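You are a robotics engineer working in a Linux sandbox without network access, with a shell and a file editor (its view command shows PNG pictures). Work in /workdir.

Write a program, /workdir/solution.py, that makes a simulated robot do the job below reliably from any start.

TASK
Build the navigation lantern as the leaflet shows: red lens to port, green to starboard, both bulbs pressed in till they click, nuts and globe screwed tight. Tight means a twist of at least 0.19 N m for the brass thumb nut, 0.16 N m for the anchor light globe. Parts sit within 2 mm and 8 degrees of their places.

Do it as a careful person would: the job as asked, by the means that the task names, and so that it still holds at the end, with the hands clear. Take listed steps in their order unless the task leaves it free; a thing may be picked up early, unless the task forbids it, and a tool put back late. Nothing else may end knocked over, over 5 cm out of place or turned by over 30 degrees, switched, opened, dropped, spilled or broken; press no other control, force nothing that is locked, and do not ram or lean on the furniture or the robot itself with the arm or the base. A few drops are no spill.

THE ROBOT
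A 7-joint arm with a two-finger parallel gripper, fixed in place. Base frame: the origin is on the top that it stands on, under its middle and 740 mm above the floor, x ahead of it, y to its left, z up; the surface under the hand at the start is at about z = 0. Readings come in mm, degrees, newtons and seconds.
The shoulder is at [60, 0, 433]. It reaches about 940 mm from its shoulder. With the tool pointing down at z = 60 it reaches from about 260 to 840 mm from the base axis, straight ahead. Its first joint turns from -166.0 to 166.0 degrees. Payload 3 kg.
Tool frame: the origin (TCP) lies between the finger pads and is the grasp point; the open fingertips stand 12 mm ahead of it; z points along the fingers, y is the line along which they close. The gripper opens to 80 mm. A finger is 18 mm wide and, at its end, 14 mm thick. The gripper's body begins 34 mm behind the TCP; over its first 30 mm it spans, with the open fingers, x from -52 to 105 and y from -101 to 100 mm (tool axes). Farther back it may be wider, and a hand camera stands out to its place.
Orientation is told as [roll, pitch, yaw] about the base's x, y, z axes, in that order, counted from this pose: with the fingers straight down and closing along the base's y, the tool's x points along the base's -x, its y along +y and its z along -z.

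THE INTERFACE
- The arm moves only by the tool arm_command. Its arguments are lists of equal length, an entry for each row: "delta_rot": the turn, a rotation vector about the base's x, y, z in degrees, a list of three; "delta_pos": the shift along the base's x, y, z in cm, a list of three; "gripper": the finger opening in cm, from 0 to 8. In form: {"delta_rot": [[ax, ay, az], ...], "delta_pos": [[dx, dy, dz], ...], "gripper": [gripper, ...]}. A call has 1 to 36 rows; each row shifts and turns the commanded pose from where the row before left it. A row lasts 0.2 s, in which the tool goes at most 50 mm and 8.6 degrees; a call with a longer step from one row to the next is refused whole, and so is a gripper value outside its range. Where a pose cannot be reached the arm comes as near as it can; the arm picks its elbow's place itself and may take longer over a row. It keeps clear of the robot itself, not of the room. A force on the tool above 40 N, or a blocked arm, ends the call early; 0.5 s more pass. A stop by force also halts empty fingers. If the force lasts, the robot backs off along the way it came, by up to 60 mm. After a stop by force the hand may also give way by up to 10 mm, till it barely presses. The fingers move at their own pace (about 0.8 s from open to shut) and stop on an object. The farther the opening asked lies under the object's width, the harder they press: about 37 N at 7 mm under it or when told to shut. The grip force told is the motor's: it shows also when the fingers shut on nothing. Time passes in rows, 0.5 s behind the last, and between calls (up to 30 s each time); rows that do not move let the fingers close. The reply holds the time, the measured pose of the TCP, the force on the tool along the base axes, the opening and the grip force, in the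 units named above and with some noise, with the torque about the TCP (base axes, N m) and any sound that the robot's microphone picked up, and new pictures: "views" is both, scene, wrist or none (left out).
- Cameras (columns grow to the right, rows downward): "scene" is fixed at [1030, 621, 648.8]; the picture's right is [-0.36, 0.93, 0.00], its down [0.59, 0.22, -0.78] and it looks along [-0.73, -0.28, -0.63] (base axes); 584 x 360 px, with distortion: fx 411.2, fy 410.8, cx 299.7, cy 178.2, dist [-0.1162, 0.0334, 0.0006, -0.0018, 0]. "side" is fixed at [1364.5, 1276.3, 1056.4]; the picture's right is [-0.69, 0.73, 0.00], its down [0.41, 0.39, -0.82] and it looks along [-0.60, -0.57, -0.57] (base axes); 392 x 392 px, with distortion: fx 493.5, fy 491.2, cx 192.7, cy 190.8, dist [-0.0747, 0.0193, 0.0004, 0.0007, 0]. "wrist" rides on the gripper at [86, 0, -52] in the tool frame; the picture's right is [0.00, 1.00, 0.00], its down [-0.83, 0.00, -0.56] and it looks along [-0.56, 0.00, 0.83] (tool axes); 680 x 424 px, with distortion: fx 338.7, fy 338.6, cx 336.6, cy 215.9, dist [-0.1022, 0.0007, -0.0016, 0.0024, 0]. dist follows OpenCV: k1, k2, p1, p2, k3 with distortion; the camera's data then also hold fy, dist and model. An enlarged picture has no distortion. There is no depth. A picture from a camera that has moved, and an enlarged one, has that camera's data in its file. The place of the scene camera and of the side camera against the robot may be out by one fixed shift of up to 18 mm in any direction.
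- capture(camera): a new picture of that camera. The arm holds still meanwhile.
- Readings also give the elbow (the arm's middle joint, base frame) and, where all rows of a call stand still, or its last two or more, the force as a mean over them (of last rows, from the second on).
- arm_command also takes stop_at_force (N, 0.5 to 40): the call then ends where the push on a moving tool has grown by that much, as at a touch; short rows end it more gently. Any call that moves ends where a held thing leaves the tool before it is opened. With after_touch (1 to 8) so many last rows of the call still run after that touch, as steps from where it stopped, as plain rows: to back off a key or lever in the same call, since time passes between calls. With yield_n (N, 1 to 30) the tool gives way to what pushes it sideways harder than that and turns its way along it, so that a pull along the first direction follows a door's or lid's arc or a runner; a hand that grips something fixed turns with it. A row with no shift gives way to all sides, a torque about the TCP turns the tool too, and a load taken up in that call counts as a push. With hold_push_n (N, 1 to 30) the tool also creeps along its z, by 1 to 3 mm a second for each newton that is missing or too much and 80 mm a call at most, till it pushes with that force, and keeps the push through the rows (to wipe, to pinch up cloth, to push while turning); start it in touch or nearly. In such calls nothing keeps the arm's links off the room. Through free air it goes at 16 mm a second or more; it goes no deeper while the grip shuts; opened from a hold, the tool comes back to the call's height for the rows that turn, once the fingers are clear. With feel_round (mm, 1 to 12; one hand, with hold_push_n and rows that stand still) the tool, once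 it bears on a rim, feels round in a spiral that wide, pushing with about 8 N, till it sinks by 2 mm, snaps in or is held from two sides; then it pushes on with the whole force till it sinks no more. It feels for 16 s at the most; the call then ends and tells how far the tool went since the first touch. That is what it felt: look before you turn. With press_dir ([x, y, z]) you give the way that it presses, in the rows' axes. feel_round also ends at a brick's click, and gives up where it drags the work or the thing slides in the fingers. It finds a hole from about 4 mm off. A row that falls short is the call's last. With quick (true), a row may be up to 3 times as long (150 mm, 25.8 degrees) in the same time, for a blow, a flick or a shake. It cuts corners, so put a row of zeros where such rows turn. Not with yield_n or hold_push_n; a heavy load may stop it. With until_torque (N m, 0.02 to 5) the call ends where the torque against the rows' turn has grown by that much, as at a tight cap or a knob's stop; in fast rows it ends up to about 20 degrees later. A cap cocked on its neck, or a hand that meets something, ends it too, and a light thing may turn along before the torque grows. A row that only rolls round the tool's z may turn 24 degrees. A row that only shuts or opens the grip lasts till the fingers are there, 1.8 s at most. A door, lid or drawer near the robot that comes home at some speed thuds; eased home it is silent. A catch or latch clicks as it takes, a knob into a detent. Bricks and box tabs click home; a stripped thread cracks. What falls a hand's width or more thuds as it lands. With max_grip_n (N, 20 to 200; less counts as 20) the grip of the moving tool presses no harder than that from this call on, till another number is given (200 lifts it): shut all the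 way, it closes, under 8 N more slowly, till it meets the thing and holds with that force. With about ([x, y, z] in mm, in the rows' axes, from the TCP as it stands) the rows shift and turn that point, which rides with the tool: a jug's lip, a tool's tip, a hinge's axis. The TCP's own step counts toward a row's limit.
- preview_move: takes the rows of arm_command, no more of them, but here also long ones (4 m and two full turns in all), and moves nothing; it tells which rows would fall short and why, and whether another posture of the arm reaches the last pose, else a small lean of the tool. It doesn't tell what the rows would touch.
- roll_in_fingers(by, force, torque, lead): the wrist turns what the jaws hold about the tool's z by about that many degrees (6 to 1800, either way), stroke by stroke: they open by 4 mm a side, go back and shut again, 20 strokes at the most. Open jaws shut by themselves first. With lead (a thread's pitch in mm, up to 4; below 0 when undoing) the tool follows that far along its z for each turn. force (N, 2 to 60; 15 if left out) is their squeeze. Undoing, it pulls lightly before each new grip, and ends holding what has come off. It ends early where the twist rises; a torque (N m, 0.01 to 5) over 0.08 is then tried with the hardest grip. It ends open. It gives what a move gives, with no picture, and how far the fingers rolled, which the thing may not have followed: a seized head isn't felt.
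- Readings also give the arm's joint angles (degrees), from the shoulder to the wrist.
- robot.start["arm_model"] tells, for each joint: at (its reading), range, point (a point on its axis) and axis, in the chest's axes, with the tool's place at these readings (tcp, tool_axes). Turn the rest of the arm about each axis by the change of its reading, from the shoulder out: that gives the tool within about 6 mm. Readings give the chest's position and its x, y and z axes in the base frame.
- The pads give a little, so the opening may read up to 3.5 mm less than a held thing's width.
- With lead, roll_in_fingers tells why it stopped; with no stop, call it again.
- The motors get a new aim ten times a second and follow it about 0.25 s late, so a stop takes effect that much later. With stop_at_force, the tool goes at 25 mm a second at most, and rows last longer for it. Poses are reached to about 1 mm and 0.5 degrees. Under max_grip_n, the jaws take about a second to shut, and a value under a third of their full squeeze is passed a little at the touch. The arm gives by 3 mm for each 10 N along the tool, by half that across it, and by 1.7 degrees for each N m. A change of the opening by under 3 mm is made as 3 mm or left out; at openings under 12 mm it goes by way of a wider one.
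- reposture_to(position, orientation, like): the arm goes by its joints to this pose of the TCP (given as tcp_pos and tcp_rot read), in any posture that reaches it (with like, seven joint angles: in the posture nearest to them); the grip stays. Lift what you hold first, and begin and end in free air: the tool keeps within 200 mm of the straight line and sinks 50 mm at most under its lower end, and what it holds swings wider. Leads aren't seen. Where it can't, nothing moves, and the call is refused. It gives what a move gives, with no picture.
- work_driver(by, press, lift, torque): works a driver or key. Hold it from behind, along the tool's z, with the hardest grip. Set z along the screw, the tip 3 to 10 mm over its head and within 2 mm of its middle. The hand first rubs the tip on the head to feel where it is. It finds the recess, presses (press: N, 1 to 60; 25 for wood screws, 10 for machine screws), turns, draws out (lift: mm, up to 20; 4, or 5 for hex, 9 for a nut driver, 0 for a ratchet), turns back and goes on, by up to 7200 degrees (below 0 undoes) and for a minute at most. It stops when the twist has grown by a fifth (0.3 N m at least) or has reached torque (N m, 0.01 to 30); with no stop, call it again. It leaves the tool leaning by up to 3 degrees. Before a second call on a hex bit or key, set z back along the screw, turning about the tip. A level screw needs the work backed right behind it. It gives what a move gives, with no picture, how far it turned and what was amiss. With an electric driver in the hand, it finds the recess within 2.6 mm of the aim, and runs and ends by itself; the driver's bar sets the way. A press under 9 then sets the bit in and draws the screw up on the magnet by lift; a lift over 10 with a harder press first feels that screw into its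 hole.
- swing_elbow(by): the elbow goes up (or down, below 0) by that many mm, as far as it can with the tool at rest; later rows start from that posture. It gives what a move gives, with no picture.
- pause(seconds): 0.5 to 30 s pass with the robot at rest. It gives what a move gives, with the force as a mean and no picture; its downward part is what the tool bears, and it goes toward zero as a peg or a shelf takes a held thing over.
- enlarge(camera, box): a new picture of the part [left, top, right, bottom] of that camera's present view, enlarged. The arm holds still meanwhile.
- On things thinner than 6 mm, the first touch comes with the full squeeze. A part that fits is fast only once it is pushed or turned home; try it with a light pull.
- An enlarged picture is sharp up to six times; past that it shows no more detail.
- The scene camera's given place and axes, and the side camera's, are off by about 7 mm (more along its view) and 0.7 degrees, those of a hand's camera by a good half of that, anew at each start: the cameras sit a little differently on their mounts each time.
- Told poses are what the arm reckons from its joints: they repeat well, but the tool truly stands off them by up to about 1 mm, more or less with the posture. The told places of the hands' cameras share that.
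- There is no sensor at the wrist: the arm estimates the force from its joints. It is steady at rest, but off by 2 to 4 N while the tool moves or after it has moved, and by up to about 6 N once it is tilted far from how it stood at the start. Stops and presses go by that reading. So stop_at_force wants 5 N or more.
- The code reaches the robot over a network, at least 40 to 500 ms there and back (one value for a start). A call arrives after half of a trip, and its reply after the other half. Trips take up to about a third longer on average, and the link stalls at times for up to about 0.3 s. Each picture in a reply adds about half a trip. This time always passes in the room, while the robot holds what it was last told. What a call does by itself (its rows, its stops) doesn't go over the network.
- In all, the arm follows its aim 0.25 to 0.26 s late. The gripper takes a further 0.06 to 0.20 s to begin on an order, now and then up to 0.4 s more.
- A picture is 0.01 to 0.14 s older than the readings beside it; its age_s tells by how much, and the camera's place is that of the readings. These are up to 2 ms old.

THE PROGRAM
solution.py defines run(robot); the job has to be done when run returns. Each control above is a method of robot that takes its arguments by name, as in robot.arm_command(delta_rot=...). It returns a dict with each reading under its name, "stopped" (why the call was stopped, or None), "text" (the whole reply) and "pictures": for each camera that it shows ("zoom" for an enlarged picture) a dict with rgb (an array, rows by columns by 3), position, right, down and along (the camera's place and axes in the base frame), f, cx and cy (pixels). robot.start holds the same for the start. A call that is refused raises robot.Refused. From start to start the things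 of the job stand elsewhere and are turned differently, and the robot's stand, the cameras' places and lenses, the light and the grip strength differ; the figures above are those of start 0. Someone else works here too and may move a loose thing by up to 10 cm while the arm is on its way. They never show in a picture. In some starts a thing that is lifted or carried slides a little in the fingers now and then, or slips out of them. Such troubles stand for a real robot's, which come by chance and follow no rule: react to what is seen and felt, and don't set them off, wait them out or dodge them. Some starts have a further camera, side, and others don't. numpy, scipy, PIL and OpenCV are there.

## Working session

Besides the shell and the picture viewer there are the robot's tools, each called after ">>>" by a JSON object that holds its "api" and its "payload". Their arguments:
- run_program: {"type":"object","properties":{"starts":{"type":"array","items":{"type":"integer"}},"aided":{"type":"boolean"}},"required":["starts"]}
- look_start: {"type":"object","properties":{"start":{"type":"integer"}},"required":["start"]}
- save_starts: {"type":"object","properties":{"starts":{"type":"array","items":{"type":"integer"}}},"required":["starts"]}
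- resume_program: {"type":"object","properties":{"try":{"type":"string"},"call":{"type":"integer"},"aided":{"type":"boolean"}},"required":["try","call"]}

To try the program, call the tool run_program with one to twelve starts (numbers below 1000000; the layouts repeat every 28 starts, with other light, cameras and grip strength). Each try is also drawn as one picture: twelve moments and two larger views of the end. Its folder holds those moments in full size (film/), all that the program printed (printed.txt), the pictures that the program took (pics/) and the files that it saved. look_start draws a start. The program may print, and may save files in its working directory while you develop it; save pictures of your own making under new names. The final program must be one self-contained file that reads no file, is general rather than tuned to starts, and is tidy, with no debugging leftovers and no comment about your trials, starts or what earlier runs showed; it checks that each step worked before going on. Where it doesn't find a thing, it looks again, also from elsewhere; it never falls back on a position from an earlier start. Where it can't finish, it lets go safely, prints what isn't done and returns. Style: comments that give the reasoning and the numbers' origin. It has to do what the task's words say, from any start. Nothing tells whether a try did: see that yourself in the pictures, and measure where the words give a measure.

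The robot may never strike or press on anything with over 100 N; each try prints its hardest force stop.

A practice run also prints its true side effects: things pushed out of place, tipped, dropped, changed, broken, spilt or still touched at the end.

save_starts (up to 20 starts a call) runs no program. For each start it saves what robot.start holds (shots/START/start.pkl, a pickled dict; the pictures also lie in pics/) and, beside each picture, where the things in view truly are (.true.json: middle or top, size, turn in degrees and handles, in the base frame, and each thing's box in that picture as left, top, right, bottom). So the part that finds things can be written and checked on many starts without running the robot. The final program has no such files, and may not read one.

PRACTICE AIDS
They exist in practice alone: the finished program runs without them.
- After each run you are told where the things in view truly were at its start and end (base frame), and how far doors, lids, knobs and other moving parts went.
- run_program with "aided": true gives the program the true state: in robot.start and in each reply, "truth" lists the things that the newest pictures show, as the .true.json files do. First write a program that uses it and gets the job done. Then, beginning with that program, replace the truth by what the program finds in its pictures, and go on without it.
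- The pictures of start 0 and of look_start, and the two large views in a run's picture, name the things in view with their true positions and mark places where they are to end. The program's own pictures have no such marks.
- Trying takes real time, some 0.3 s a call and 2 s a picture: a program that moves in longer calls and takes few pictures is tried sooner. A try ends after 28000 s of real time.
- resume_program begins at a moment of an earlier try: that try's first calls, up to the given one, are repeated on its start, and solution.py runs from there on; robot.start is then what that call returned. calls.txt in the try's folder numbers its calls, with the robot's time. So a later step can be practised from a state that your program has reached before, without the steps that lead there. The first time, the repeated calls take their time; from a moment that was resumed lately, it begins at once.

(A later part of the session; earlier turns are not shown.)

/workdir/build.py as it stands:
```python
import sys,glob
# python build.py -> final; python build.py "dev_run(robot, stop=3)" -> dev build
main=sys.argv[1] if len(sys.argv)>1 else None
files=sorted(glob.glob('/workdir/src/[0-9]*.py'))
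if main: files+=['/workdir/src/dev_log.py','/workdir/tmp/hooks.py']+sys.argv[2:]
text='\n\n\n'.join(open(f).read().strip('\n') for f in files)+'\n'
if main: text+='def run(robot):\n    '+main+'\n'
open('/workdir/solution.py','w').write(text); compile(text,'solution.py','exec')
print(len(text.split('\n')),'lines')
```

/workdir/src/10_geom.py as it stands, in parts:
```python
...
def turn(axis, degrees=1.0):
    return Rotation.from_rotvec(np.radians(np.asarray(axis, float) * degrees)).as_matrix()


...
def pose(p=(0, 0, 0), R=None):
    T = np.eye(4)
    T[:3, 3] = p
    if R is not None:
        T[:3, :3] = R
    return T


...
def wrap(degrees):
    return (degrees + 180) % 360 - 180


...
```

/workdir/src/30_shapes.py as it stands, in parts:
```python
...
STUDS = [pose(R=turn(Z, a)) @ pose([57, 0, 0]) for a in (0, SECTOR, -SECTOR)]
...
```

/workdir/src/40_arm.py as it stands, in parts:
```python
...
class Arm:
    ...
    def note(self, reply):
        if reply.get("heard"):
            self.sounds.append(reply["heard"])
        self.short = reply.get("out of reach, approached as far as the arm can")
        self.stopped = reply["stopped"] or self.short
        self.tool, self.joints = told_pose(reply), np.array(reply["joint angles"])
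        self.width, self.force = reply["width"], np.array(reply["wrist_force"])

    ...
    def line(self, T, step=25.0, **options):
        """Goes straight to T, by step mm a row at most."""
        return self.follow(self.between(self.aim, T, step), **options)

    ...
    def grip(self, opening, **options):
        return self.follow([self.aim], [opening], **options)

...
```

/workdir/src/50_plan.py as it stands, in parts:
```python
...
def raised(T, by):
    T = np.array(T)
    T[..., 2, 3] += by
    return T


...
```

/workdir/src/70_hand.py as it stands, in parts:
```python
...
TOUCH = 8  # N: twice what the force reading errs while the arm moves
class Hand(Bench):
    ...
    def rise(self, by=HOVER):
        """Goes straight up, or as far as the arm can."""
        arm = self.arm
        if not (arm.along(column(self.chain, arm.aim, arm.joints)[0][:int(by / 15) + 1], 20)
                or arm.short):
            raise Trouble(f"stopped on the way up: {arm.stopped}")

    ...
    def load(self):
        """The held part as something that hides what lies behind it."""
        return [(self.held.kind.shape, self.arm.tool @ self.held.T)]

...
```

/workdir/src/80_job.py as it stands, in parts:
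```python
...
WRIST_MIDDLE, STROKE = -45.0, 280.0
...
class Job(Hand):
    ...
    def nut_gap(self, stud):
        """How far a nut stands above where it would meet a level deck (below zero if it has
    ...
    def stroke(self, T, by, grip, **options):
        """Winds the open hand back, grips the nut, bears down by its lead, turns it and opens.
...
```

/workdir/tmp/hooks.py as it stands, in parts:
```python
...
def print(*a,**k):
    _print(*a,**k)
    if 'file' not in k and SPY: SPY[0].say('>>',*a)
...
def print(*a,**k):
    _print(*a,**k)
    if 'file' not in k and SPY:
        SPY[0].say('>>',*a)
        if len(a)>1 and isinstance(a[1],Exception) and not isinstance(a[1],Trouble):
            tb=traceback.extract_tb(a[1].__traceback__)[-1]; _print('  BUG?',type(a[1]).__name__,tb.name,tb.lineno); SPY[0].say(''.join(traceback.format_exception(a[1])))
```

View /workdir/runs/039_start106/film.png

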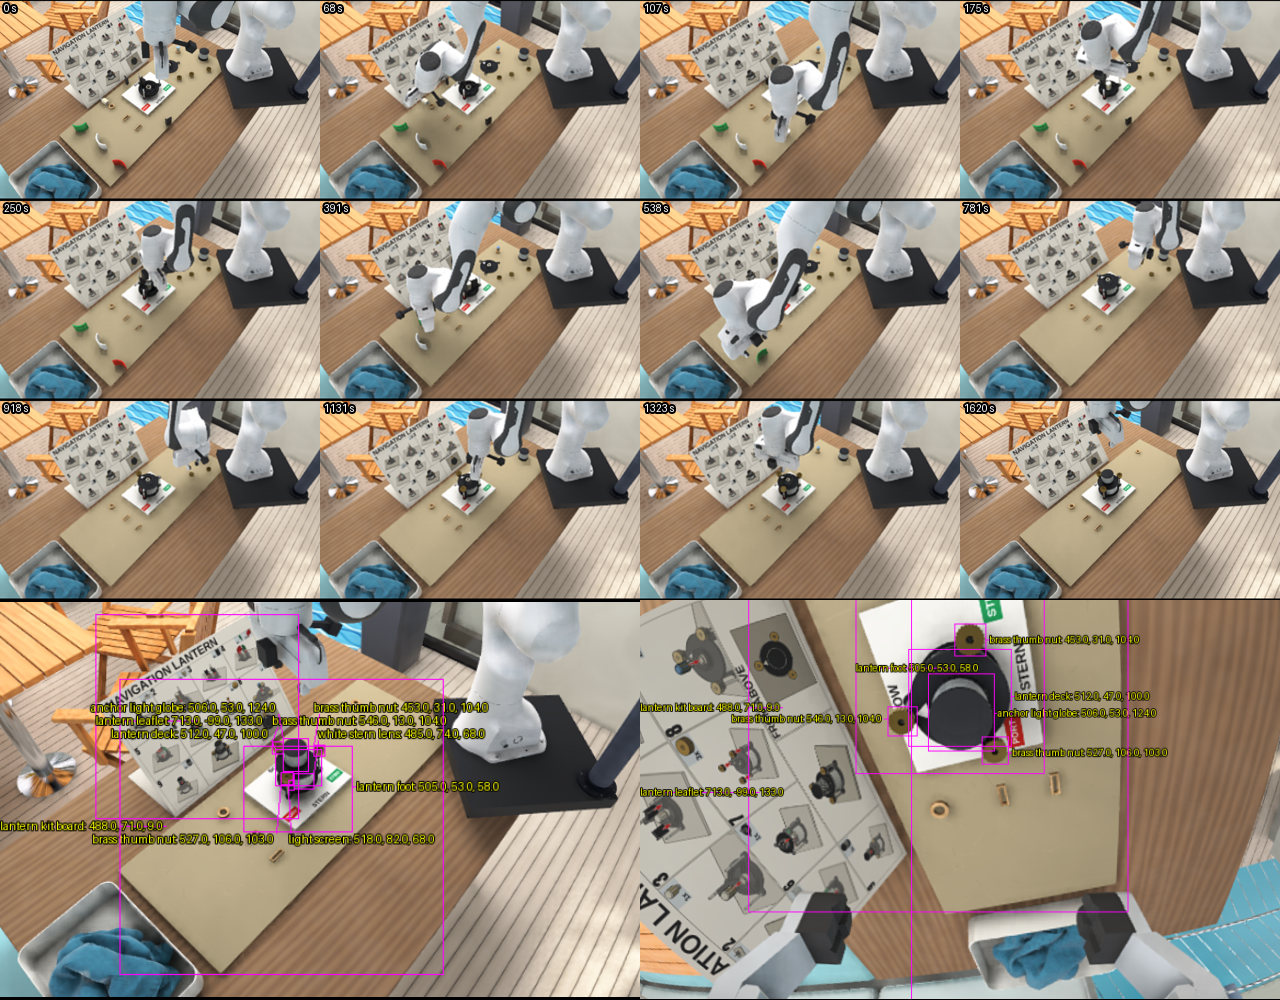

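```bash
cd /workdir; sed -n '/DONE 10 /,/DONE 13 /p' runs/039_start108/trace.txt | grep -v -E 'pause|enlarge|reposture' | cut -c1-215
```

```text
   # DONE 10 put the starboard nut on t0 real 1347
   # STATE 11 call 495
   # foot [ 0.25  1.18  0.06  0.03  0.07 -0.12]
   # gap 0.66 sup 0.90
501 arm_command {n: 1,d: [0.0,0.0,0.0],r: [0.0,0.0,0.0],g: 34.0} -> t799 p[394.9,222.0,142.9] r[-0.1,0.0,-14.9] F[0.2,-0.1,1.1] M[0.03,0.13,-0.06] w34.4 g0.1  mean force: [-0.15, -0.25, 1.06]
502 arm_command {n: 6,d: [0.9,-0.0,-29.9],r: [0.0,0.0,0.0],g: 34.0,stop_at_force: 8} -> t800 p[396.5,222.8,112.6] r[-0.1,0.0,-14.9] F[0.5,-0.1,1.5] M[0.0,-0.04,-0.04] w34.4 g0.0  
503 arm_command {n: 12,d: [0.0,0.0,0.0],r: [0.0,0.0,220.3],g: 0.0,max_grip_n: 34} -> t804 p[396.4,222.6,112.5] r[0.1,0.0,-154.5] F[0.8,0.1,1.3] M[-0.13,0.03,-0.03] w23.8 g25.7  
504 arm_command {n: 13,d: [0.0,0.0,-0.7],r: [0.0,0.0,-254.4],g: 0.0} -> t807 p[394.9,223.2,112.0] r[0.0,-0.2,-49.2] F[-5.3,3.3,0.6] M[-0.02,-0.14,-0.04] w23.8 g25.5  
505 arm_command {n: 1,d: [0.0,0.0,0.0],r: [0.0,0.0,0.0],g: 34.0} -> t809 p[394.9,223.2,112.0] r[0.0,-0.2,-49.4] F[-0.8,0.4,0.7] M[0.03,-0.17,-0.06] w33.6 g0.0  mean force: [-1.1, 0.37, 0.56]
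506 arm_command {n: 13,d: [0.0,0.0,0.7],r: [0.0,0.0,244.7],g: 0.0,max_grip_n: 34} -> t813 p[396.0,222.4,112.2] r[0.2,0.1,-164.3] F[-0.4,-1.5,1.0] M[0.01,-0.06,-0.25] w23.9 g26.3  
507 arm_command {n: 13,d: [0.0,0.0,-0.7],r: [0.0,0.0,-254.4],g: 0.0} -> t816 p[395.8,221.9,112.4] r[0.1,0.0,-58.7] F[-2.5,-1.5,1.6] M[-0.07,-0.09,0.02] w24.1 g26.2  
508 arm_command {n: 1,d: [0.0,0.0,0.0],r: [0.0,0.0,0.0],g: 34.0} -> t817 p[396.5,222.7,112.3] r[0.1,0.0,-58.8] F[0.7,0.3,1.6] M[-0.08,-0.03,-0.19] w34.0 g0.1  mean force: [-0.36, -0.21, 1.56]
509 arm_command {n: 14,d: [0.0,0.0,0.7],r: [0.0,0.0,263.6],g: 0.0,max_grip_n: 34} -> t821 p[396.3,222.6,112.8] r[-0.2,-0.1,-154.9] F[-0.5,1.3,1.6] M[0.13,0.0,-0.04] w24.1 g25.7  
510 arm_command {n: 14,d: [0.0,0.0,-0.8],r: [0.0,0.0,-280.0],g: 0.0,until_torque: 0.25} -> t824 p[395.9,222.9,111.6] r[0.1,0.0,55.8] F[-0.8,0.6,0.4] M[0.07,-0.02,-0.17] w24.3 g25.7 stopped in row 9: the torque grew 
511 arm_command {n: 1,d: [0.0,0.0,0.0],r: [0.0,0.0,0.0],g: 34.0} -> t825 p[395.9,222.8,111.5] r[0.1,0.0,55.8] F[-0.3,-0.3,0.2] M[0.04,0.01,-0.07] w34.2 g0.1  mean force: [-0.45, 0.16, 0.3]
   # DONE 11 tighten the bow nut t825 real 1418
   # STATE 12 call 511
512 arm_command {n: 1,d: [0.0,0.0,30.0],r: [0.0,0.0,0.0],g: 34.0} -> t826 p[395.3,222.4,141.5] r[0.1,0.0,55.8] F[1.3,-0.6,0.0] M[-0.11,0.22,-0.06] w34.2 g0.1  
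514 arm_command {n: 1,d: [0.0,0.0,0.0],r: [0.0,0.0,0.0],g: 80.0} -> t829 p[448.0,301.6,143.0] r[-0.1,0.0,15.2] F[-0.2,-0.4,1.2] M[-0.02,-0.05,-0.05] w79.6 g0.0  mean force: [0.23, -0.31, 1.17]
   # foot [ 0.09  0.95 -0.17  0.02 -0.08 -0.18]
   # gap 0.91 sup 0.96
519 arm_command {n: 1,d: [0.0,0.0,0.0],r: [0.0,0.0,0.0],g: 34.0} -> t833 p[447.9,301.6,142.9] r[-0.1,0.0,15.2] F[-0.1,-0.4,1.2] M[-0.03,-0.04,-0.05] w34.2 g0.0  mean force: [-0.01, -0.47, 1.19]
520 arm_command {n: 6,d: [0.8,-0.3,-29.9],r: [0.0,0.0,0.0],g: 34.0,stop_at_force: 8} -> t835 p[447.6,300.9,112.9] r[-0.1,0.0,15.2] F[-0.7,-1.3,1.0] M[0.12,0.07,0.0] w34.2 g0.1  
521 arm_command {n: 10,d: [0.0,0.0,0.0],r: [0.0,0.0,168.1],g: 0.0,max_grip_n: 34} -> t838 p[448.1,300.7,113.1] r[0.1,-0.2,-176.7] F[-2.0,-1.9,1.9] M[-0.04,-0.01,-0.09] w23.8 g25.6  
522 arm_command {n: 10,d: [0.0,0.0,-0.6],r: [0.0,0.0,-199.2],g: 0.0} -> t840 p[448.3,301.0,112.5] r[0.2,-0.1,-16.3] F[-0.7,2.5,0.7] M[-0.2,-0.04,-0.11] w23.8 g25.8  
523 arm_command {n: 1,d: [0.0,0.0,0.0],r: [0.0,0.0,0.0],g: 34.0} -> t841 p[448.3,300.9,112.5] r[0.2,-0.1,-16.1] F[-0.6,1.2,0.8] M[-0.2,-0.04,-0.07] w33.6 g0.1  mean force: [-0.81, 1.36, 0.79]
524 arm_command {n: 11,d: [0.0,0.0,0.6],r: [0.0,0.0,191.7],g: 0.0,max_grip_n: 34} -> t845 p[448.5,300.9,113.0] r[0.2,0.0,175.7] F[0.4,-0.6,0.4] M[0.02,-0.02,-0.22] w24.1 g25.6  
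525 arm_command {n: 10,d: [0.0,0.0,-0.6],r: [0.0,0.0,-199.2],g: 0.0} -> t847 p[448.1,301.2,112.6] r[0.1,0.2,-23.5] F[0.6,1.0,0.4] M[-0.07,-0.12,0.04] w23.8 g26.0  
526 arm_command {n: 1,d: [0.0,0.0,0.0],r: [0.0,0.0,0.0],g: 34.0} -> t848 p[448.1,301.1,112.5] r[0.1,0.2,-23.5] F[-0.3,-0.1,0.2] M[-0.01,-0.14,-0.05] w33.6 g0.0  mean force: [-0.32, -0.15, 0.41]
527 arm_command {n: 11,d: [0.0,0.0,0.6],r: [0.0,0.0,197.3],g: 0.0,max_grip_n: 34} -> t852 p[448.6,300.9,113.0] r[0.2,0.2,173.8] F[2.6,-0.7,0.2] M[-0.02,-0.09,-0.01] w24.1 g25.7  
528 arm_command {n: 10,d: [0.0,0.0,-0.6],r: [0.0,0.0,-199.2],g: 0.0} -> t854 p[448.0,301.2,112.6] r[0.0,0.0,-25.5] F[-1.1,-0.2,2.0] M[0.02,0.06,0.08] w24.3 g26.1  
529 arm_command {n: 1,d: [0.0,0.0,0.0],r: [0.0,0.0,0.0],g: 34.0} -> t855 p[448.1,301.1,112.5] r[0.0,0.0,-25.5] F[0.3,-0.6,0.9] M[-0.04,0.1,-0.02] w34.2 g0.0  mean force: [-0.25, -0.14, 1.0]
530 arm_command {n: 13,d: [0.0,0.0,0.6],r: [0.0,0.0,241.0],g: 0.0,max_grip_n: 34} -> t859 p[448.4,300.9,112.7] r[-0.2,0.0,-144.1] F[-0.4,0.4,1.1] M[-0.32,0.01,-0.19] w24.1 g26.1  
531 arm_command {n: 14,d: [0.0,0.0,-0.8],r: [0.0,0.0,-280.0],g: 0.0,until_torque: 0.25} -> t860 p[448.4,300.8,112.4] r[0.0,0.1,-161.7] F[-0.2,1.5,0.9] M[-0.11,0.01,-0.05] w23.9 g25.8 stopped in row 4: the torque gre
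532 arm_command {n: 1,d: [0.0,0.0,0.0],r: [0.0,0.0,0.0],g: 34.0} -> t861 p[448.4,300.8,112.3] r[0.0,0.0,-161.6] F[0.2,0.3,0.1] M[-0.01,0.06,-0.03] w34.0 g0.0  mean force: [0.11, 0.45, 0.18]
   # DONE 12 tighten the port nut t861 real 1484
   # STATE 13 call 532
533 arm_command {n: 2,d: [0.0,0.0,45.0],r: [0.0,0.0,0.0],g: 34.0} -> t862 p[448.5,300.7,157.6] r[0.0,0.1,-161.6] F[-0.6,-0.4,0.0] M[0.04,0.01,0.04] w34.0 g0.1  
535 arm_command {n: 1,d: [0.0,0.0,-15.0],r: [0.0,0.0,0.0],g: 34.0} -> t866 p[343.1,301.4,142.7] r[-0.1,0.1,-150.0] F[0.9,0.7,0.8] M[-0.17,0.09,0.04] w34.0 g0.1  
536 arm_command {n: 1,d: [0.0,0.0,0.0],r: [0.0,0.0,0.0],g: 80.0} -> t867 p[342.9,301.4,142.7] r[-0.1,0.1,-150.0] F[1.0,0.6,0.8] M[-0.16,0.1,0.05] w80.0 g0.1  mean force: [0.95, 0.64, 0.83]
   # foot [ 0.33  0.22  0.03  0.11 -0.06 -0.09]
   # gap 0.12 sup 0.94
541 arm_command {n: 1,d: [0.0,0.0,0.0],r: [0.0,0.0,0.0],g: 34.0} -> t871 p[342.9,301.4,142.6] r[-0.1,0.1,-150.0] F[0.8,0.8,0.8] M[-0.18,0.08,0.04] w33.6 g0.2  mean force: [0.93, 0.66, 0.84]
542 arm_command {n: 7,d: [0.1,-0.3,-30.1],r: [0.0,0.0,0.0],g: 34.0,stop_at_force: 8} -> t873 p[342.0,301.4,113.0] r[0.0,0.1,-150.0] F[0.5,-0.6,0.7] M[0.04,0.1,-0.15] w33.6 g0.1  
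543 arm_command {n: 4,d: [0.0,0.0,0.0],r: [0.0,0.0,-37.5],g: 0.0,max_grip_n: 34} -> t875 p[342.4,301.3,113.3] r[-0.3,0.0,172.6] F[1.0,1.7,1.4] M[-0.23,0.08,-0.12] w24.1 g26.1  
544 arm_command {n: 8,d: [0.0,0.0,-0.4],r: [0.0,0.0,-157.1],g: 0.0} -> t877 p[342.5,301.2,112.9] r[0.1,0.2,15.5] F[0.7,0.6,0.7] M[-0.11,-0.04,0.13] w23.8 g25.9  
545 arm_command {n: 1,d: [0.0,0.0,0.0],r: [0.0,0.0,0.0],g: 34.0} -> t878 p[342.5,301.2,112.8] r[0.1,0.2,15.4] F[0.7,-0.1,0.5] M[-0.05,0.0,-0.07] w33.6 g0.1  mean force: [0.63, -0.12, 0.65]
546 arm_command {n: 7,d: [0.0,0.0,0.4],r: [0.0,0.0,112.9],g: 0.0,max_grip_n: 34} -> t881 p[342.7,301.6,112.5] r[-0.1,-0.1,128.5] F[1.2,0.1,0.2] M[0.13,0.01,0.01] w24.1 g25.5  
547 arm_command {n: 8,d: [0.0,0.0,-0.4],r: [0.0,0.0,-157.1],g: 0.0} -> t883 p[342.4,301.8,112.6] r[-0.1,0.2,-28.6] F[0.8,-1.0,0.9] M[0.24,0.15,0.22] w23.9 g25.8  
548 arm_command {n: 1,d: [0.0,0.0,0.0],r: [0.0,0.0,0.0],g: 34.0} -> t884 p[342.4,301.8,112.6] r[-0.1,0.2,-28.6] F[0.7,-1.2,1.0] M[0.2,0.18,0.03] w33.8 g0.1  mean force: [0.64, -1.28, 0.97]
549 arm_command {n: 12,d: [0.0,0.0,0.4],r: [0.0,0.0,214.4],g: 0.0,max_grip_n: 34} -> t888 p[342.1,301.4,112.9] r[0.0,-0.2,-174.2] F[0.1,-0.6,1.0] M[-0.14,0.01,0.08] w23.8 g26.0  
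550 arm_command {n: 14,d: [0.0,0.0,-0.8],r: [0.0,0.0,-280.0],g: 0.0,until_torque: 0.25} -> t892 p[342.8,301.4,112.4] r[-0.1,0.0,-94.4] F[0.8,-0.2,0.6] M[0.11,-0.15,0.11] w24.1 g26.0  
551 arm_command {n: 1,d: [0.0,0.0,0.0],r: [0.0,0.0,0.0],g: 34.0} -> t893 p[342.7,301.4,112.3] r[-0.1,0.0,-94.5] F[0.0,-0.5,0.7] M[0.08,-0.13,-0.06] w34.0 g0.0  mean force: [-0.02, -0.47, 0.64]
552 arm_command {n: 15,d: [0.0,0.0,0.8],r: [0.0,0.0,276.2],g: 0.0,max_grip_n: 34} -> t897 p[342.3,301.3,112.7] r[0.0,-0.2,-177.9] F[-0.6,-1.4,0.8] M[-0.1,0.07,-0.18] w23.8 g26.2  
553 arm_command {n: 14,d: [0.0,0.0,-0.8],r: [0.0,0.0,-280.0],g: 0.0,until_torque: 0.25} -> t898 p[343.4,301.3,112.4] r[0.1,-0.1,174.4] F[2.0,-0.4,1.3] M[-0.01,-0.06,-0.19] w24.3 g26.1 stopped in row 3: the torque gr
554 arm_command {n: 1,d: [0.0,0.0,0.0],r: [0.0,0.0,0.0],g: 34.0} -> t899 p[342.0,301.1,112.3] r[0.1,-0.1,174.9] F[0.1,-0.4,1.6] M[0.07,-0.01,-0.16] w34.4 g0.0  mean force: [0.79, -0.35, 1.25]
   # DONE 13 tighten the starboard nut t899 real 1553
```

```bash
cd /workdir && grep 'STATE 17' runs/039_start108/trace.txt; grep -n 'def rep\|def tr' tmp/truth.py | head; sed -n 1,3p runs/039_start108/calls.txt; cat > tmp/t_twist.py <<'E'
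def twist_test(b):
    arm=b.arm; robot=b.robot
    def nut_yaw(p):
        r=robot.capture(camera='wrist')
        t=[x for x in r['truth'] if 'nut' in str(x.get('name',x))]
        t=min(t,key=lambda x:np.linalg.norm(np.array(x['middle'])[:2]-p[:2])); return [v for k,v in t.items() if 'turn' in k][0]
    def mz(n=4):
        return np.mean([robot.pause(seconds=0.5)['wrist_torque'][2] for _ in range(n)])
    for stud in STUDS:
        gap,T=b.nut_gap(stud); arm.grip(34); arm.line(T,5,stop_at_force=TOUCH)
        roll=lambda by: arm.line(arm.aim@pose(R=turn(Z,by)))
        roll(WRIST_MIDDLE-60-arm.joints[6]); roll(5); base=[]
        for _ in range(6): roll(3); base.append(mz())
        y0=nut_yaw(T[:3,3]); arm.grip(0,max_grip_n=200); out=[]
        for _ in range(14):
            roll(3); out.append((mz()-np.mean(base),wrap(y0-nut_yaw(T[:3,3]))))
        print('base',np.round(base,2),'\n twist',np.round([o[0] for o in out],2),'\n moved',np.round([o[1] for o in out],0))
        arm.grip(34); b.rise(45)
E
python build.py "dev_run(robot, stop=17, resume='/workdir/runs/039_start108/state17.pkl', then=twist_test)" tmp/t_twist.py; grep -c REFUSED runs/039_start108/trace.txt; tail -2 runs/039_start108/calls.txt; grep -n 'STATE 17' -B2 runs/039_start108/trace.txt | cut -c1-150
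```

```text
   # STATE 17 call 599
3:def truth_of(n):
9:def true_pose(t):
15:def true_world(things):
1 8.8 s reposture_to
2 9.9 s pause
3 10.0 s enlarge
2659 lines
4
717 1191.2 s enlarge
718 1194.0 s arm_command
774-599 arm_command {n: 1,d: [0.0,0.0,0.0],r: [0.0,0.0,0.0],g: 34.0} -> t966 p[342.8,301.2,112.2] r[0.1,0.0,-178.5] F[0.6,0.4,1.1] M[-0.25,0.14,0.1] w
775-   # DONE 16 tighten the starboard nut again, as the deck has settled t966 real 1672
776:   # STATE 17 call 599
```

>>> {"api": "resume_program", "payload": {"try": "039_start108", "call": 599, "aided": true}}

```text
start 108: the program crashed; ended at 1008 s after 42 calls; force stops 0; side effects: none; picture: runs/040_start108/film.png
truly, at the start (base frame, mm): light screen middle [528.0, 413.0, 32.0], turned 41.0 degrees; light screen middle [592.0, 241.0, 32.0], turned 4.0 degrees; red side lens middle [746.0, 337.0, 32.0], turned -5.0 degrees; white stern lens middle [653.0, 317.0, 32.0], turned -160.0 degrees; green side lens middle [769.0, 212.0, 32.0], turned 115.0 degrees; lantern deck middle [195.0, 231.0, 18.0], turned 180.0 degrees; large lantern bulb middle [598.0, 194.0, 21.0], turned 72.0 degrees; small lantern bulb middle [150.0, 320.0, 18.0], turned 123.0 degrees; brass thumb nut middle [297.0, 452.0, 17.0], turned -68.0 degrees; brass thumb nut middle [247.0, 349.0, 17.0], turned -68.0 degrees; brass thumb nut middle [47.0, 420.0, 17.0], turned -173.0 degrees; anchor light globe middle [114.0, 413.0, 37.0], turned 2.0 degrees; lantern foot middle [395.0, 280.0, 58.0], turned 180.0 degrees; lantern kit board middle [395.0, 305.0, 9.0], turned 180.0 degrees; lantern leaflet middle [405.0, 10.0, 133.0], turned 179.0 degrees
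truly, at the end (base frame, mm): light screen middle [424.0, 292.0, 68.0], turned 23.0 degrees; light screen middle [366.0, 292.0, 68.0], turned 158.0 degrees; red side lens middle [423.0, 262.0, 68.0], turned -34.0 degrees; white stern lens middle [395.0, 308.0, 68.0], turned 90.0 degrees; green side lens middle [368.0, 262.0, 68.0], turned -146.0 degrees; lantern deck middle [395.0, 271.0, 100.0], turned -180.0 degrees; large lantern bulb middle [395.0, 279.0, 65.0], turned 92.0 degrees; small lantern bulb middle [148.0, 319.0, 18.0], turned -148.0 degrees; brass thumb nut middle [448.0, 301.0, 103.0], turned -63.0 degrees; brass thumb nut middle [395.0, 222.0, 104.0], turned 22.0 degrees; brass thumb nut middle [343.0, 301.0, 104.0], turned -36.0 degrees; anchor light globe middle [114.0, 413.0, 37.0], turned 2.0 degrees; lantern foot middle [395.0, 279.0, 58.0], turned 180.0 degrees; lantern kit board middle [395.0, 305.0, 9.0], turned 180.0 degrees; lantern leaflet middle [405.0, 10.0, 133.0], turned 179.0 degrees
reached 17 t0 real 0 calls 599
Traceback (most recent call last):
  File "solution.py", line 2658, in run
    dev_run(robot, stop=17, resume='/workdir/runs/039_start108/state17.pkl', then=twist_test)
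    ~~~~~~~^^^^^^^^^^^^^^^^^^^^^^^^^^^^^^^^^^^^^^^^^^^^^^^^^^^^^^^^^^^^^^^^^^^^^^^^^^^^^^^^^^
  File "solution.py", line 2623, in dev_run
    if then: then(job)
             ~~~~^^^^^
  File "solution.py", line 2652, in twist_test
    y0=nut_yaw(T[:3,3]); arm.grip(0,max_grip_n=200); out=[]
  File "solution.py", line 2644, in nut_yaw
    t=min(t,key=lambda x:np.linalg.norm(np.array(x['middle'])[:2]-p[:2])); return [v for k,v in t.items() if 'turn' in k][0]
  File "solution.py", line 2644, in <lambda>
    t=min(t,key=lambda x:np.linalg.norm(np.array(x['middle'])[:2]-p[:2])); return [v for k,v in t.items() if 'turn' in k][0]
                                                 ~^^^^^^^^^^
KeyError: 'middle'
```

```bash
cd /workdir && sed -n 1,20p tmp/truth.py; python - <<'E'
import pickle
f=open('/workdir/runs/040_start108/log.pkl','rb'); L=[]
while True:
    try: L.append(pickle.load(f))
    except Exception: break
print([t for t in L[-1][2]['truth'] if 'nut' in str(t)][:2])
E
```

```text
import json, glob
KIND={'large lantern bulb':LARGE_BULB,'small lantern bulb':SMALL_BULB,'red side lens':RED_LENS,'green side lens':GREEN_LENS,'white stern lens':STERN_LENS,'light screen':LIGHT_SCREEN,'lantern deck':LANTERN_DECK,'brass thumb nut':THUMB_NUT,'anchor light globe':ANCHOR_GLOBE}
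def truth_of(n):
    out=[]
    for f in sorted(glob.glob(f'/workdir/shots/{n%28}/pics/*.true.json')):
        for t in json.load(open(f))['things']:
            if not any(o['name']==t['name'] and o['centre']==t['centre'] for o in out): out.append(t)
    return out
def true_pose(t):
    k=KIND[t['name']]; x,y,z=t['centre']; lv=9 if t['foot_top_z'][0]>4 else 0
    if t['tilt']>60:
        if 'bulb' in t['name']: return k.resting(1,x,y,9,t['yaw']-90)
        return k.resting(1,x,y,lv,t['yaw'])
    return k.resting(0,x,y,lv,t['yaw']+(90 if 'deck' in t['name'] else 0))
def true_world(things):
    f=[t for t in things if t['name']=='lantern foot']
    if f: foot=pose([*f[0]['centre'][:2],0],turn(Z,f[0]['yaw']+90))
    else: f=[t for t in things if t['name']=='lantern deck']; foot=pose([*f[0]['centre'][:2],0],turn(Z,f[0]['yaw']+90))@pose([-49,200,0])
    l=[t for t in things if t['name']=='lantern leaflet']
    true_world.leaf=pose([*l[0]['centre'][:2],0],turn(Z,l[0]['yaw']+90))@pose([-96.5,0,0]) if l else foot@pose([172,0,0])
[{'name': 'brass thumb nut', 'centre': [448.0, 301.0, 103.0], 'size': [25.0, 25.0, 15.0], 'yaw': -63.0, 'tilt': 0, 'foot_top_z': [96.0, 111.0]}, {'name': 'brass thumb nut', 'centre': [395.0, 222.0, 104.0], 'size': [25.0, 25.0, 15.0], 'yaw': 22.0, 'tilt': 0, 'foot_top_z': [96.0, 111.0]}]
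```

```bash
cd /workdir && sed -i "s/x\['middle'\]/x['centre']/; s/return \[v for k,v in t.items() if 'turn' in k\]\[0\]/return t['yaw']/" tmp/t_twist.py && python build.py "dev_run(robot, stop=17, resume='/workdir/runs/039_start108/state17.pkl', then=twist_test)" tmp/t_twist.py
```

```text
2659 lines
```

>>> {"api": "resume_program", "payload": {"try": "039_start108", "call": 599, "aided": true}}

```text
start 108: the program ran to its end; ended at 1327 s after 387 calls; force stops 0; side effects: none; picture: runs/041_start108/film.png
truly, at the start (base frame, mm): light screen middle [528.0, 413.0, 32.0], turned 41.0 degrees; light screen middle [592.0, 241.0, 32.0], turned 4.0 degrees; red side lens middle [746.0, 337.0, 32.0], turned -5.0 degrees; white stern lens middle [653.0, 317.0, 32.0], turned -160.0 degrees; green side lens middle [769.0, 212.0, 32.0], turned 115.0 degrees; lantern deck middle [195.0, 231.0, 18.0], turned 180.0 degrees; large lantern bulb middle [598.0, 194.0, 21.0], turned 72.0 degrees; small lantern bulb middle [150.0, 320.0, 18.0], turned 123.0 degrees; brass thumb nut middle [297.0, 452.0, 17.0], turned -68.0 degrees; brass thumb nut middle [247.0, 349.0, 17.0], turned -68.0 degrees; brass thumb nut middle [47.0, 420.0, 17.0], turned -173.0 degrees; anchor light globe middle [114.0, 413.0, 37.0], turned 2.0 degrees; lantern foot middle [395.0, 280.0, 58.0], turned 180.0 degrees; lantern kit board middle [395.0, 305.0, 9.0], turned 180.0 degrees; lantern leaflet middle [405.0, 10.0, 133.0], turned 179.0 degrees
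truly, at the end (base frame, mm): light screen middle [424.0, 291.0, 68.0], turned 23.0 degrees; white stern lens middle [395.0, 308.0, 68.0], turned 90.0 degrees; green side lens middle [367.0, 262.0, 68.0], turned -146.0 degrees; lantern deck middle [395.0, 271.0, 100.0], turned 180.0 degrees; small lantern bulb middle [148.0, 319.0, 18.0], turned -148.0 degrees; brass thumb nut middle [448.0, 301.0, 103.0], turned -64.0 degrees; brass thumb nut middle [395.0, 222.0, 104.0], turned 23.0 degrees; brass thumb nut middle [342.0, 301.0, 104.0], turned -43.0 degrees; anchor light globe middle [114.0, 413.0, 37.0], turned 2.0 degrees; lantern foot middle [395.0, 279.0, 58.0], turned 180.0 degrees; lantern kit board middle [395.0, 305.0, 9.0], turned 180.0 degrees; lantern leaflet middle [405.0, 10.0, 133.0], turned 179.0 degrees
reached 17 t0 real 0 calls 599
base [ 0.05 -0.   -0.06  0.04  0.02  0.04] 
 twist [ 0.07 -0.05 -0.04 -0.08 -0.18 -0.12 -0.01 -0.05 -0.   -0.14 -0.19 -0.23 -0.17 -0.25] 
 moved [0. 0. 0. 0. 0. 0. 0. 0. 0. 0. 0. 0. 0. 0.]
base [-0.19 -0.1  -0.12 -0.09 -0.15 -0.12] 
 twist [ 0.08  0.01  0.   -0.07  0.01  0.06  0.1   0.16  0.14  0.06  0.04  0.07  0.07  0.1 ] 
 moved [0. 0. 0. 0. 0. 0. 0. 0. 1. 1. 1. 1. 1. 1.]
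base [-0.12 -0.08 -0.1  -0.14 -0.18 -0.17] 
 twist [ 0.16  0.08  0.19  0.2   0.15  0.12  0.02 -0.1  -0.09 -0.06  0.12  0.15  0.16  0.11] 
 moved [1. 2. 3. 3. 4. 4. 4. 4. 4. 4. 4. 5. 6. 7.]
```

```bash
cd /workdir; grep -E 'max_grip_n: 200' runs/041_start108/trace.txt | cut -c1-200; sed -n 9,36p runs/041_start108/trace.txt | grep -o -E '^[0-9]+ [a-z_]+|M\[[^]]*\]' | paste - - | cut -c1-60 | tr '\n' ';'; echo; python - <<'E'
import re,glob,numpy as np
# twist reading at the end of each turning stroke: free-running nut against tight nut
for d in sorted(glob.glob('/workdir/runs/039_start*/trace.txt')):
    step=0; free=[]; tight=[]; g=[]; rows=[]
    for l in open(d):
        m=re.search(r'# STATE (\d+)',l)
        if m: step=int(m.group(1))
        m=re.search(r'r: \[[^\]]*,(-[\d.]+)\],g: 0.0(,until_torque: [\d.]+)?\} .* M\[[^\]]*,(-?[\d.]+)\] w([\d.]+) g([\d.]+)',l)
        if m and float(m.group(1))<-100 and 20<float(m.group(4))<27:
            if 8<=step<=10: free.append(float(m.group(3)))
            if 14<=step<=16 and not m.group(2): tight.append(float(m.group(3))); g.append(float(m.group(5)))
            if m.group(2):
                r=re.search(r'stopped in row (\d+)',l); rows.append(r.group(1) if r else '-')
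    if free: print(d[14:26],'free %.2f+-%.2f (%d)'%(np.mean(free),np.std(free),len(free)),'tight %.2f+-%.2f (%d)'%(np.mean(tight),np.std(tight),len(tight)),'grip %.0f'%np.mean(g),'stop rows',' '.join(rows))
E
```

```text
642 arm_command {n: 1,d: [0.0,0.0,0.0],r: [0.0,0.0,0.0],g: 0.0,max_grip_n: 200} -> t1009 p[395.2,222.3,113.2] r[-0.1,-0.2,115.8] F[1.8,-0.1,1.0] M[0.12,0.02,0.07] w24.1 g26.0  mean force: [0.96, -0.45
770 arm_command {n: 1,d: [0.0,0.0,0.0],r: [0.0,0.0,0.0],g: 0.0,max_grip_n: 200} -> t1127 p[448.3,300.6,112.2] r[0.2,0.0,121.2] F[-1.6,-1.5,1.4] M[-0.16,0.1,-0.11] w24.1 g25.9  mean force: [-0.63, -0.6
898 arm_command {n: 1,d: [0.0,0.0,0.0],r: [0.0,0.0,0.0],g: 0.0,max_grip_n: 200} -> t1247 p[342.7,301.1,112.7] r[-0.2,0.0,127.4] F[1.1,2.0,0.2] M[-0.2,0.01,-0.15] w23.8 g25.5  mean force: [0.76, 1.58, 
606 enlarge	607 arm_command;M[-0.12,-0.09,-0.1]	608 arm_command;M[-0.08,0.07,0.11]	609 arm_command;M[-0.06,0.07,0.03]	610 arm_command;M[-0.03,-0.08,0.03]	611 arm_command;M[-0.14,0.12,0.05]	612 pause;M[-0.14,0.11,0.05]	613 pause;M[-0.13,0.12,0.05]	614 pause;M[-0.13,0.12,0.05]	615 pause;M[-0.13,0.11,0.05]	616 arm_command;M[-0.06,0.2,0.0]	617 pause;M[-0.05,0.21,0.0]	618 pause;M[-0.04,0.21,0.0]	619 pause;M[-0.05,0.2,0.0]	620 pause;M[-0.05,0.21,-0.01]	621 arm_command;M[-0.04,0.13,-0.05]	622 pause;M[-0.02,0.11,-0.06]	623 pause;M[-0.01,0.13,-0.06]	624 pause;M[-0.02,0.13,-0.06]	625 pause;M[-0.03,0.13,-0.06]	626 arm_command;M[0.05,0.25,0.03]	627 pause;M[0.05,0.26,0.03]	628 pause;M[0.06,0.24,0.04]	629 pause;M[0.06,0.25,0.04]	630 pause;M[0.05,0.24,0.04]	631 arm_command;M[0.09,0.14,0.02]	632 pause;M[0.09,0.14,0.02]	;
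039_start100 free -0.06+-0.05 (21) tight 0.01+-0.07 (3) grip 29 stop rows 3 4 4 3 4 9
039_start102 free -0.08+-0.07 (21) tight -0.05+-0.05 (5) grip 28 stop rows 4 4 3 8 3 13
039_start103 free -0.07+-0.10 (22) tight -0.14+-0.07 (4) grip 31 stop rows 3 4 5 3 3 6
039_start104 free -0.03+-0.06 (23) tight 0.09+-0.06 (3) grip 30 stop rows 4 7 4 4 4 3
039_start105 free -0.06+-0.06 (24) tight 0.11+-0.09 (3) grip 31 stop rows 3 4 4 3 4 4
039_start106 free 0.07+-0.05 (21) tight 0.16+-0.06 (4) grip 25 stop rows 4 3 6 - - 3 4 8
039_start107 free 0.02+-0.05 (22) tight 0.11+-0.06 (3) grip 36 stop rows 4 5 3 3 3 6
039_start108 free -0.09+-0.09 (21) tight 0.10+-0.07 (3) grip 26 stop rows 9 4 - 3 4 3 3
039_start110 free 0.03+-0.07 (20) tight 0.22+-0.11 (3) grip 30 stop rows 3 4 3 3 4 3
039_start98/ free -0.08+-0.06 (19) tight 0.08+-0.09 (4) grip 23 stop rows 5 4 3 4 5 4
039_start99/ free -0.08+-0.05 (21) tight -0.03+-0.05 (4) grip 30 stop rows 3 5 3 7 3 4
```

```bash
cd /workdir && grep 'STATE 17' runs/039_start98/trace.txt; cat > tmp/t_twist.py <<'E'
import re
def twist_test(b):
    arm=b.arm; robot=b.robot
    def yaw(p):
        t=[x for x in robot.capture(camera='wrist')['truth'] if 'nut' in x['name']]
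        return min(t,key=lambda x:np.linalg.norm(np.array(x['centre'])[:2]-p[:2]))['yaw']
    def row(s):
        m=re.search(r'row (\d+)',s or ''); return m.group(1) if m else '-'
    roll=lambda by,**k: arm.line(arm.aim@pose(R=turn(Z,by)),**k)
    gap,T=b.nut_gap(STUDS[0]); p=T[:3,3]; arm.grip(34); up=raised(T,30)
    for thr in (0.1,0.15,0.2,0.25):
        print('air',thr,[row(b.stroke(up,STROKE,34,until_torque=thr)) for _ in range(5)])
    arm.line(pose(p,arm.aim[:3,:3]),5,stop_at_force=TOUCH); y0=yaw(p)
    for thr in (0.25,0.3,0.4,0.5):
        print('nut',thr,[row(b.stroke(T,STROKE,34,until_torque=thr)) for _ in range(4)],'moved',wrap(y0-yaw(p)))
    for cycle in range(2):
        b.stroke(T,-170,34); y=wrap(y0-yaw(p)); print('undone to',y)
        roll(WRIST_MIDDLE-120-arm.joints[6]); arm.grip(0); out=[]
        for _ in range(36):
            roll(6); mz=robot.pause(seconds=0.5)['wrist_torque'][2]; out.append((int(wrap(y0-yaw(p))),mz))
        print('curve',' '.join('%d:%.2f'%o for o in out)); arm.grip(34)
        for _ in range(3): b.stroke(T,STROKE,34); print(' stroke ->',wrap(y0-yaw(p)))
    for tq in (0.25,0.3,0.5):
        r=robot.roll_in_fingers(by=120.,lead=1.,force=30,torque=tq); arm.note(r); arm.aim,arm.opening=arm.tool,arm.width
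        print('roll',tq,r['stopped'],'->',wrap(y0-yaw(p)))
    arm.grip(34); b.rise(45)
E
python build.py "dev_run(robot, stop=17, resume='/workdir/runs/039_start98/state17.pkl', then=twist_test)" tmp/t_twist.py
```

```text
   # STATE 17 call 632
2667 lines
```

>>> {"api": "resume_program", "payload": {"try": "039_start98", "call": 632, "aided": true}}

```text
start 98: the program ran to its end; ended at 2052 s after 386 calls; force stops 0; side effects: none; picture: runs/042_start98/film.png
truly, at the start (base frame, mm): light screen middle [483.0, 431.0, 32.0], turned -141.0 degrees; light screen middle [550.0, 187.0, 32.0], turned 154.0 degrees; red side lens middle [673.0, 451.0, 32.0], turned -11.0 degrees; white stern lens middle [733.0, 415.0, 32.0], turned 64.0 degrees; green side lens middle [625.0, 206.0, 32.0], turned 55.0 degrees; lantern deck middle [195.0, 231.0, 18.0], turned 180.0 degrees; large lantern bulb middle [408.0, 168.0, 21.0], turned 33.0 degrees; small lantern bulb middle [218.0, 336.0, 18.0], turned -153.0 degrees; brass thumb nut middle [237.0, 458.0, 17.0], turned -67.0 degrees; brass thumb nut middle [292.0, 412.0, 17.0], turned 99.0 degrees; brass thumb nut middle [88.0, 360.0, 17.0], turned -70.0 degrees; anchor light globe middle [9.0, 403.0, 37.0], turned 102.0 degrees; lantern leaflet middle [453.0, 9.0, 133.0], turned 178.0 degrees; lantern foot middle [395.0, 280.0, 58.0], turned 180.0 degrees; lantern kit board middle [395.0, 305.0, 9.0], turned 180.0 degrees
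truly, at the end (base frame, mm): light screen middle [424.0, 292.0, 68.0], turned 22.0 degrees; light screen middle [366.0, 292.0, 68.0], turned 157.0 degrees; red side lens middle [422.0, 261.0, 68.0], turned -34.0 degrees; white stern lens middle [395.0, 309.0, 68.0], turned 89.0 degrees; green side lens middle [367.0, 262.0, 68.0], turned -147.0 degrees; lantern deck middle [395.0, 271.0, 100.0], turned 179.0 degrees; large lantern bulb middle [395.0, 280.0, 65.0], turned 101.0 degrees; small lantern bulb middle [220.0, 336.0, 18.0], turned -64.0 degrees; brass thumb nut middle [394.0, 223.0, 104.0], turned -9.0 degrees; brass thumb nut middle [448.0, 301.0, 103.0], turned 90.0 degrees; brass thumb nut middle [342.0, 302.0, 104.0], turned 166.0 degrees; anchor light globe middle [9.0, 404.0, 37.0], turned 102.0 degrees; lantern foot middle [395.0, 280.0, 58.0], turned 179.0 degrees; lantern leaflet middle [453.0, 9.0, 133.0], turned 178.0 degrees; lantern kit board middle [395.0, 306.0, 9.0], turned 180.0 degrees
reached 17 t0 real 0 calls 632
air 0.1 ['5', '3', '3', '-', '3']
air 0.15 ['-', '5', '-', '-', '-']
air 0.2 ['-', '-', '-', '-', '4']
air 0.25 ['-', '-', '-', '-', '-']
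nut 0.25 ['9', '3', '3', '5'] moved 0.0
nut 0.3 ['4', '-', '-', '-'] moved 0.0
nut 0.4 ['-', '-', '11', '5'] moved 0.0
nut 0.5 ['-', '-', '-', '-'] moved 0.0
undone to 0.0
curve 0:0.01 0:-0.07 0:-0.20 0:-0.15 0:0.11 0:0.00 0:-0.23 0:-0.21 0:-0.22 0:-0.03 0:0.10 0:-0.03 0:0.00 0:-0.13 0:-0.17 0:0.17 0:-0.12 0:-0.16 0:-0.18 0:-0.07 0:-0.05 0:-0.02 0:-0.11 0:-0.19 0:-0.08 0:-0.09 0:-0.14 0:-0.32 0:-0.21 0:-0.13 0:0.07 0:0.06 0:-0.11 0:-0.12 0:-0.09 0:0.07
 stroke -> 0.0
 stroke -> 0.0
 stroke -> 0.0
undone to -1.0
curve -1:-0.06 -1:-0.11 -1:-0.18 -1:-0.10 -1:0.05 -1:0.04 -1:0.05 -1:-0.08 -1:-0.17 -1:0.06 -1:-0.07 -1:-0.12 -1:-0.14 -1:-0.27 -1:-0.20 -1:-0.14 -1:-0.12 -1:-0.17 -1:-0.25 -1:-0.04 -1:0.00 -1:-0.17 -1:-0.18 -1:-0.22 -1:0.15 -1:0.06 -1:0.00 -1:-0.08 -1:-0.34 -1:-0.08 -1:-0.20 -1:-0.18 -1:-0.13 -1:-0.32 -1:0.05 -1:-0.18
 stroke -> -1.0
 stroke -> -1.0
 stroke -> -1.0
roll 0.25 the twist at the wrist rose to the torque asked for -> -1.0
roll 0.3 None -> -1.0
roll 0.5 None -> -1.0
```

```bash
cd /workdir; grep 'STATE 11' runs/039_start98/trace.txt; cat > tmp/t_twist.py <<'E'
def twist_test(b):
    arm=b.arm; robot=b.robot
    def read(p):
        r=robot.pause(seconds=0.5); t=[x for x in r['truth'] if 'nut' in x['name']]
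        return min(t,key=lambda x:np.linalg.norm(np.array(x['centre'])[:2]-p[:2]))['yaw'],r['wrist_torque'][2]
    roll=lambda by,**k: arm.line(raised(arm.aim,-by/360)@pose(R=turn(Z,by)),**k)
    log=[]
    for rnd in range(2):
      for k,stud in enumerate(STUDS):
        gap,T=b.nut_gap(stud); p=T[:3,3]; robot.capture(camera='wrist'); arm.grip(34); arm.line(T,5,stop_at_force=TOUCH)
        last=read(p)[0]; total=0; out=[]; still=0
        while still<10 and len(out)<130:
            arm.grip(34); roll(WRIST_MIDDLE-140-arm.joints[6]); arm.line(pose(p,arm.aim[:3,:3])); arm.grip(0,max_grip_n=200)
            for _ in range(38):
                roll(7); y,mz=read(p); d=wrap(last-y); last=y; total+=d; out.append((total,mz)); still=still+1 if d<1 else 0
                if still>=10: break
        arm.grip(34); extra=[]
        for _ in range(2): b.stroke(T,STROKE,34); y=read(p)[0]; extra.append(wrap(last-y)); last=y
        print('round',rnd,'nut',k,'gap %.1f'%gap,'slow turn',total,'then fast strokes',extra,'yaw',last); log.append(out); b.rise(45)
    pickle.dump(log,open('curves.pkl','wb'))
E
python build.py "dev_run(robot, stop=11, resume='/workdir/runs/039_start98/state11.pkl', then=twist_test)" tmp/t_twist.py
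```

```text
   # STATE 11 call 522
2661 lines
```

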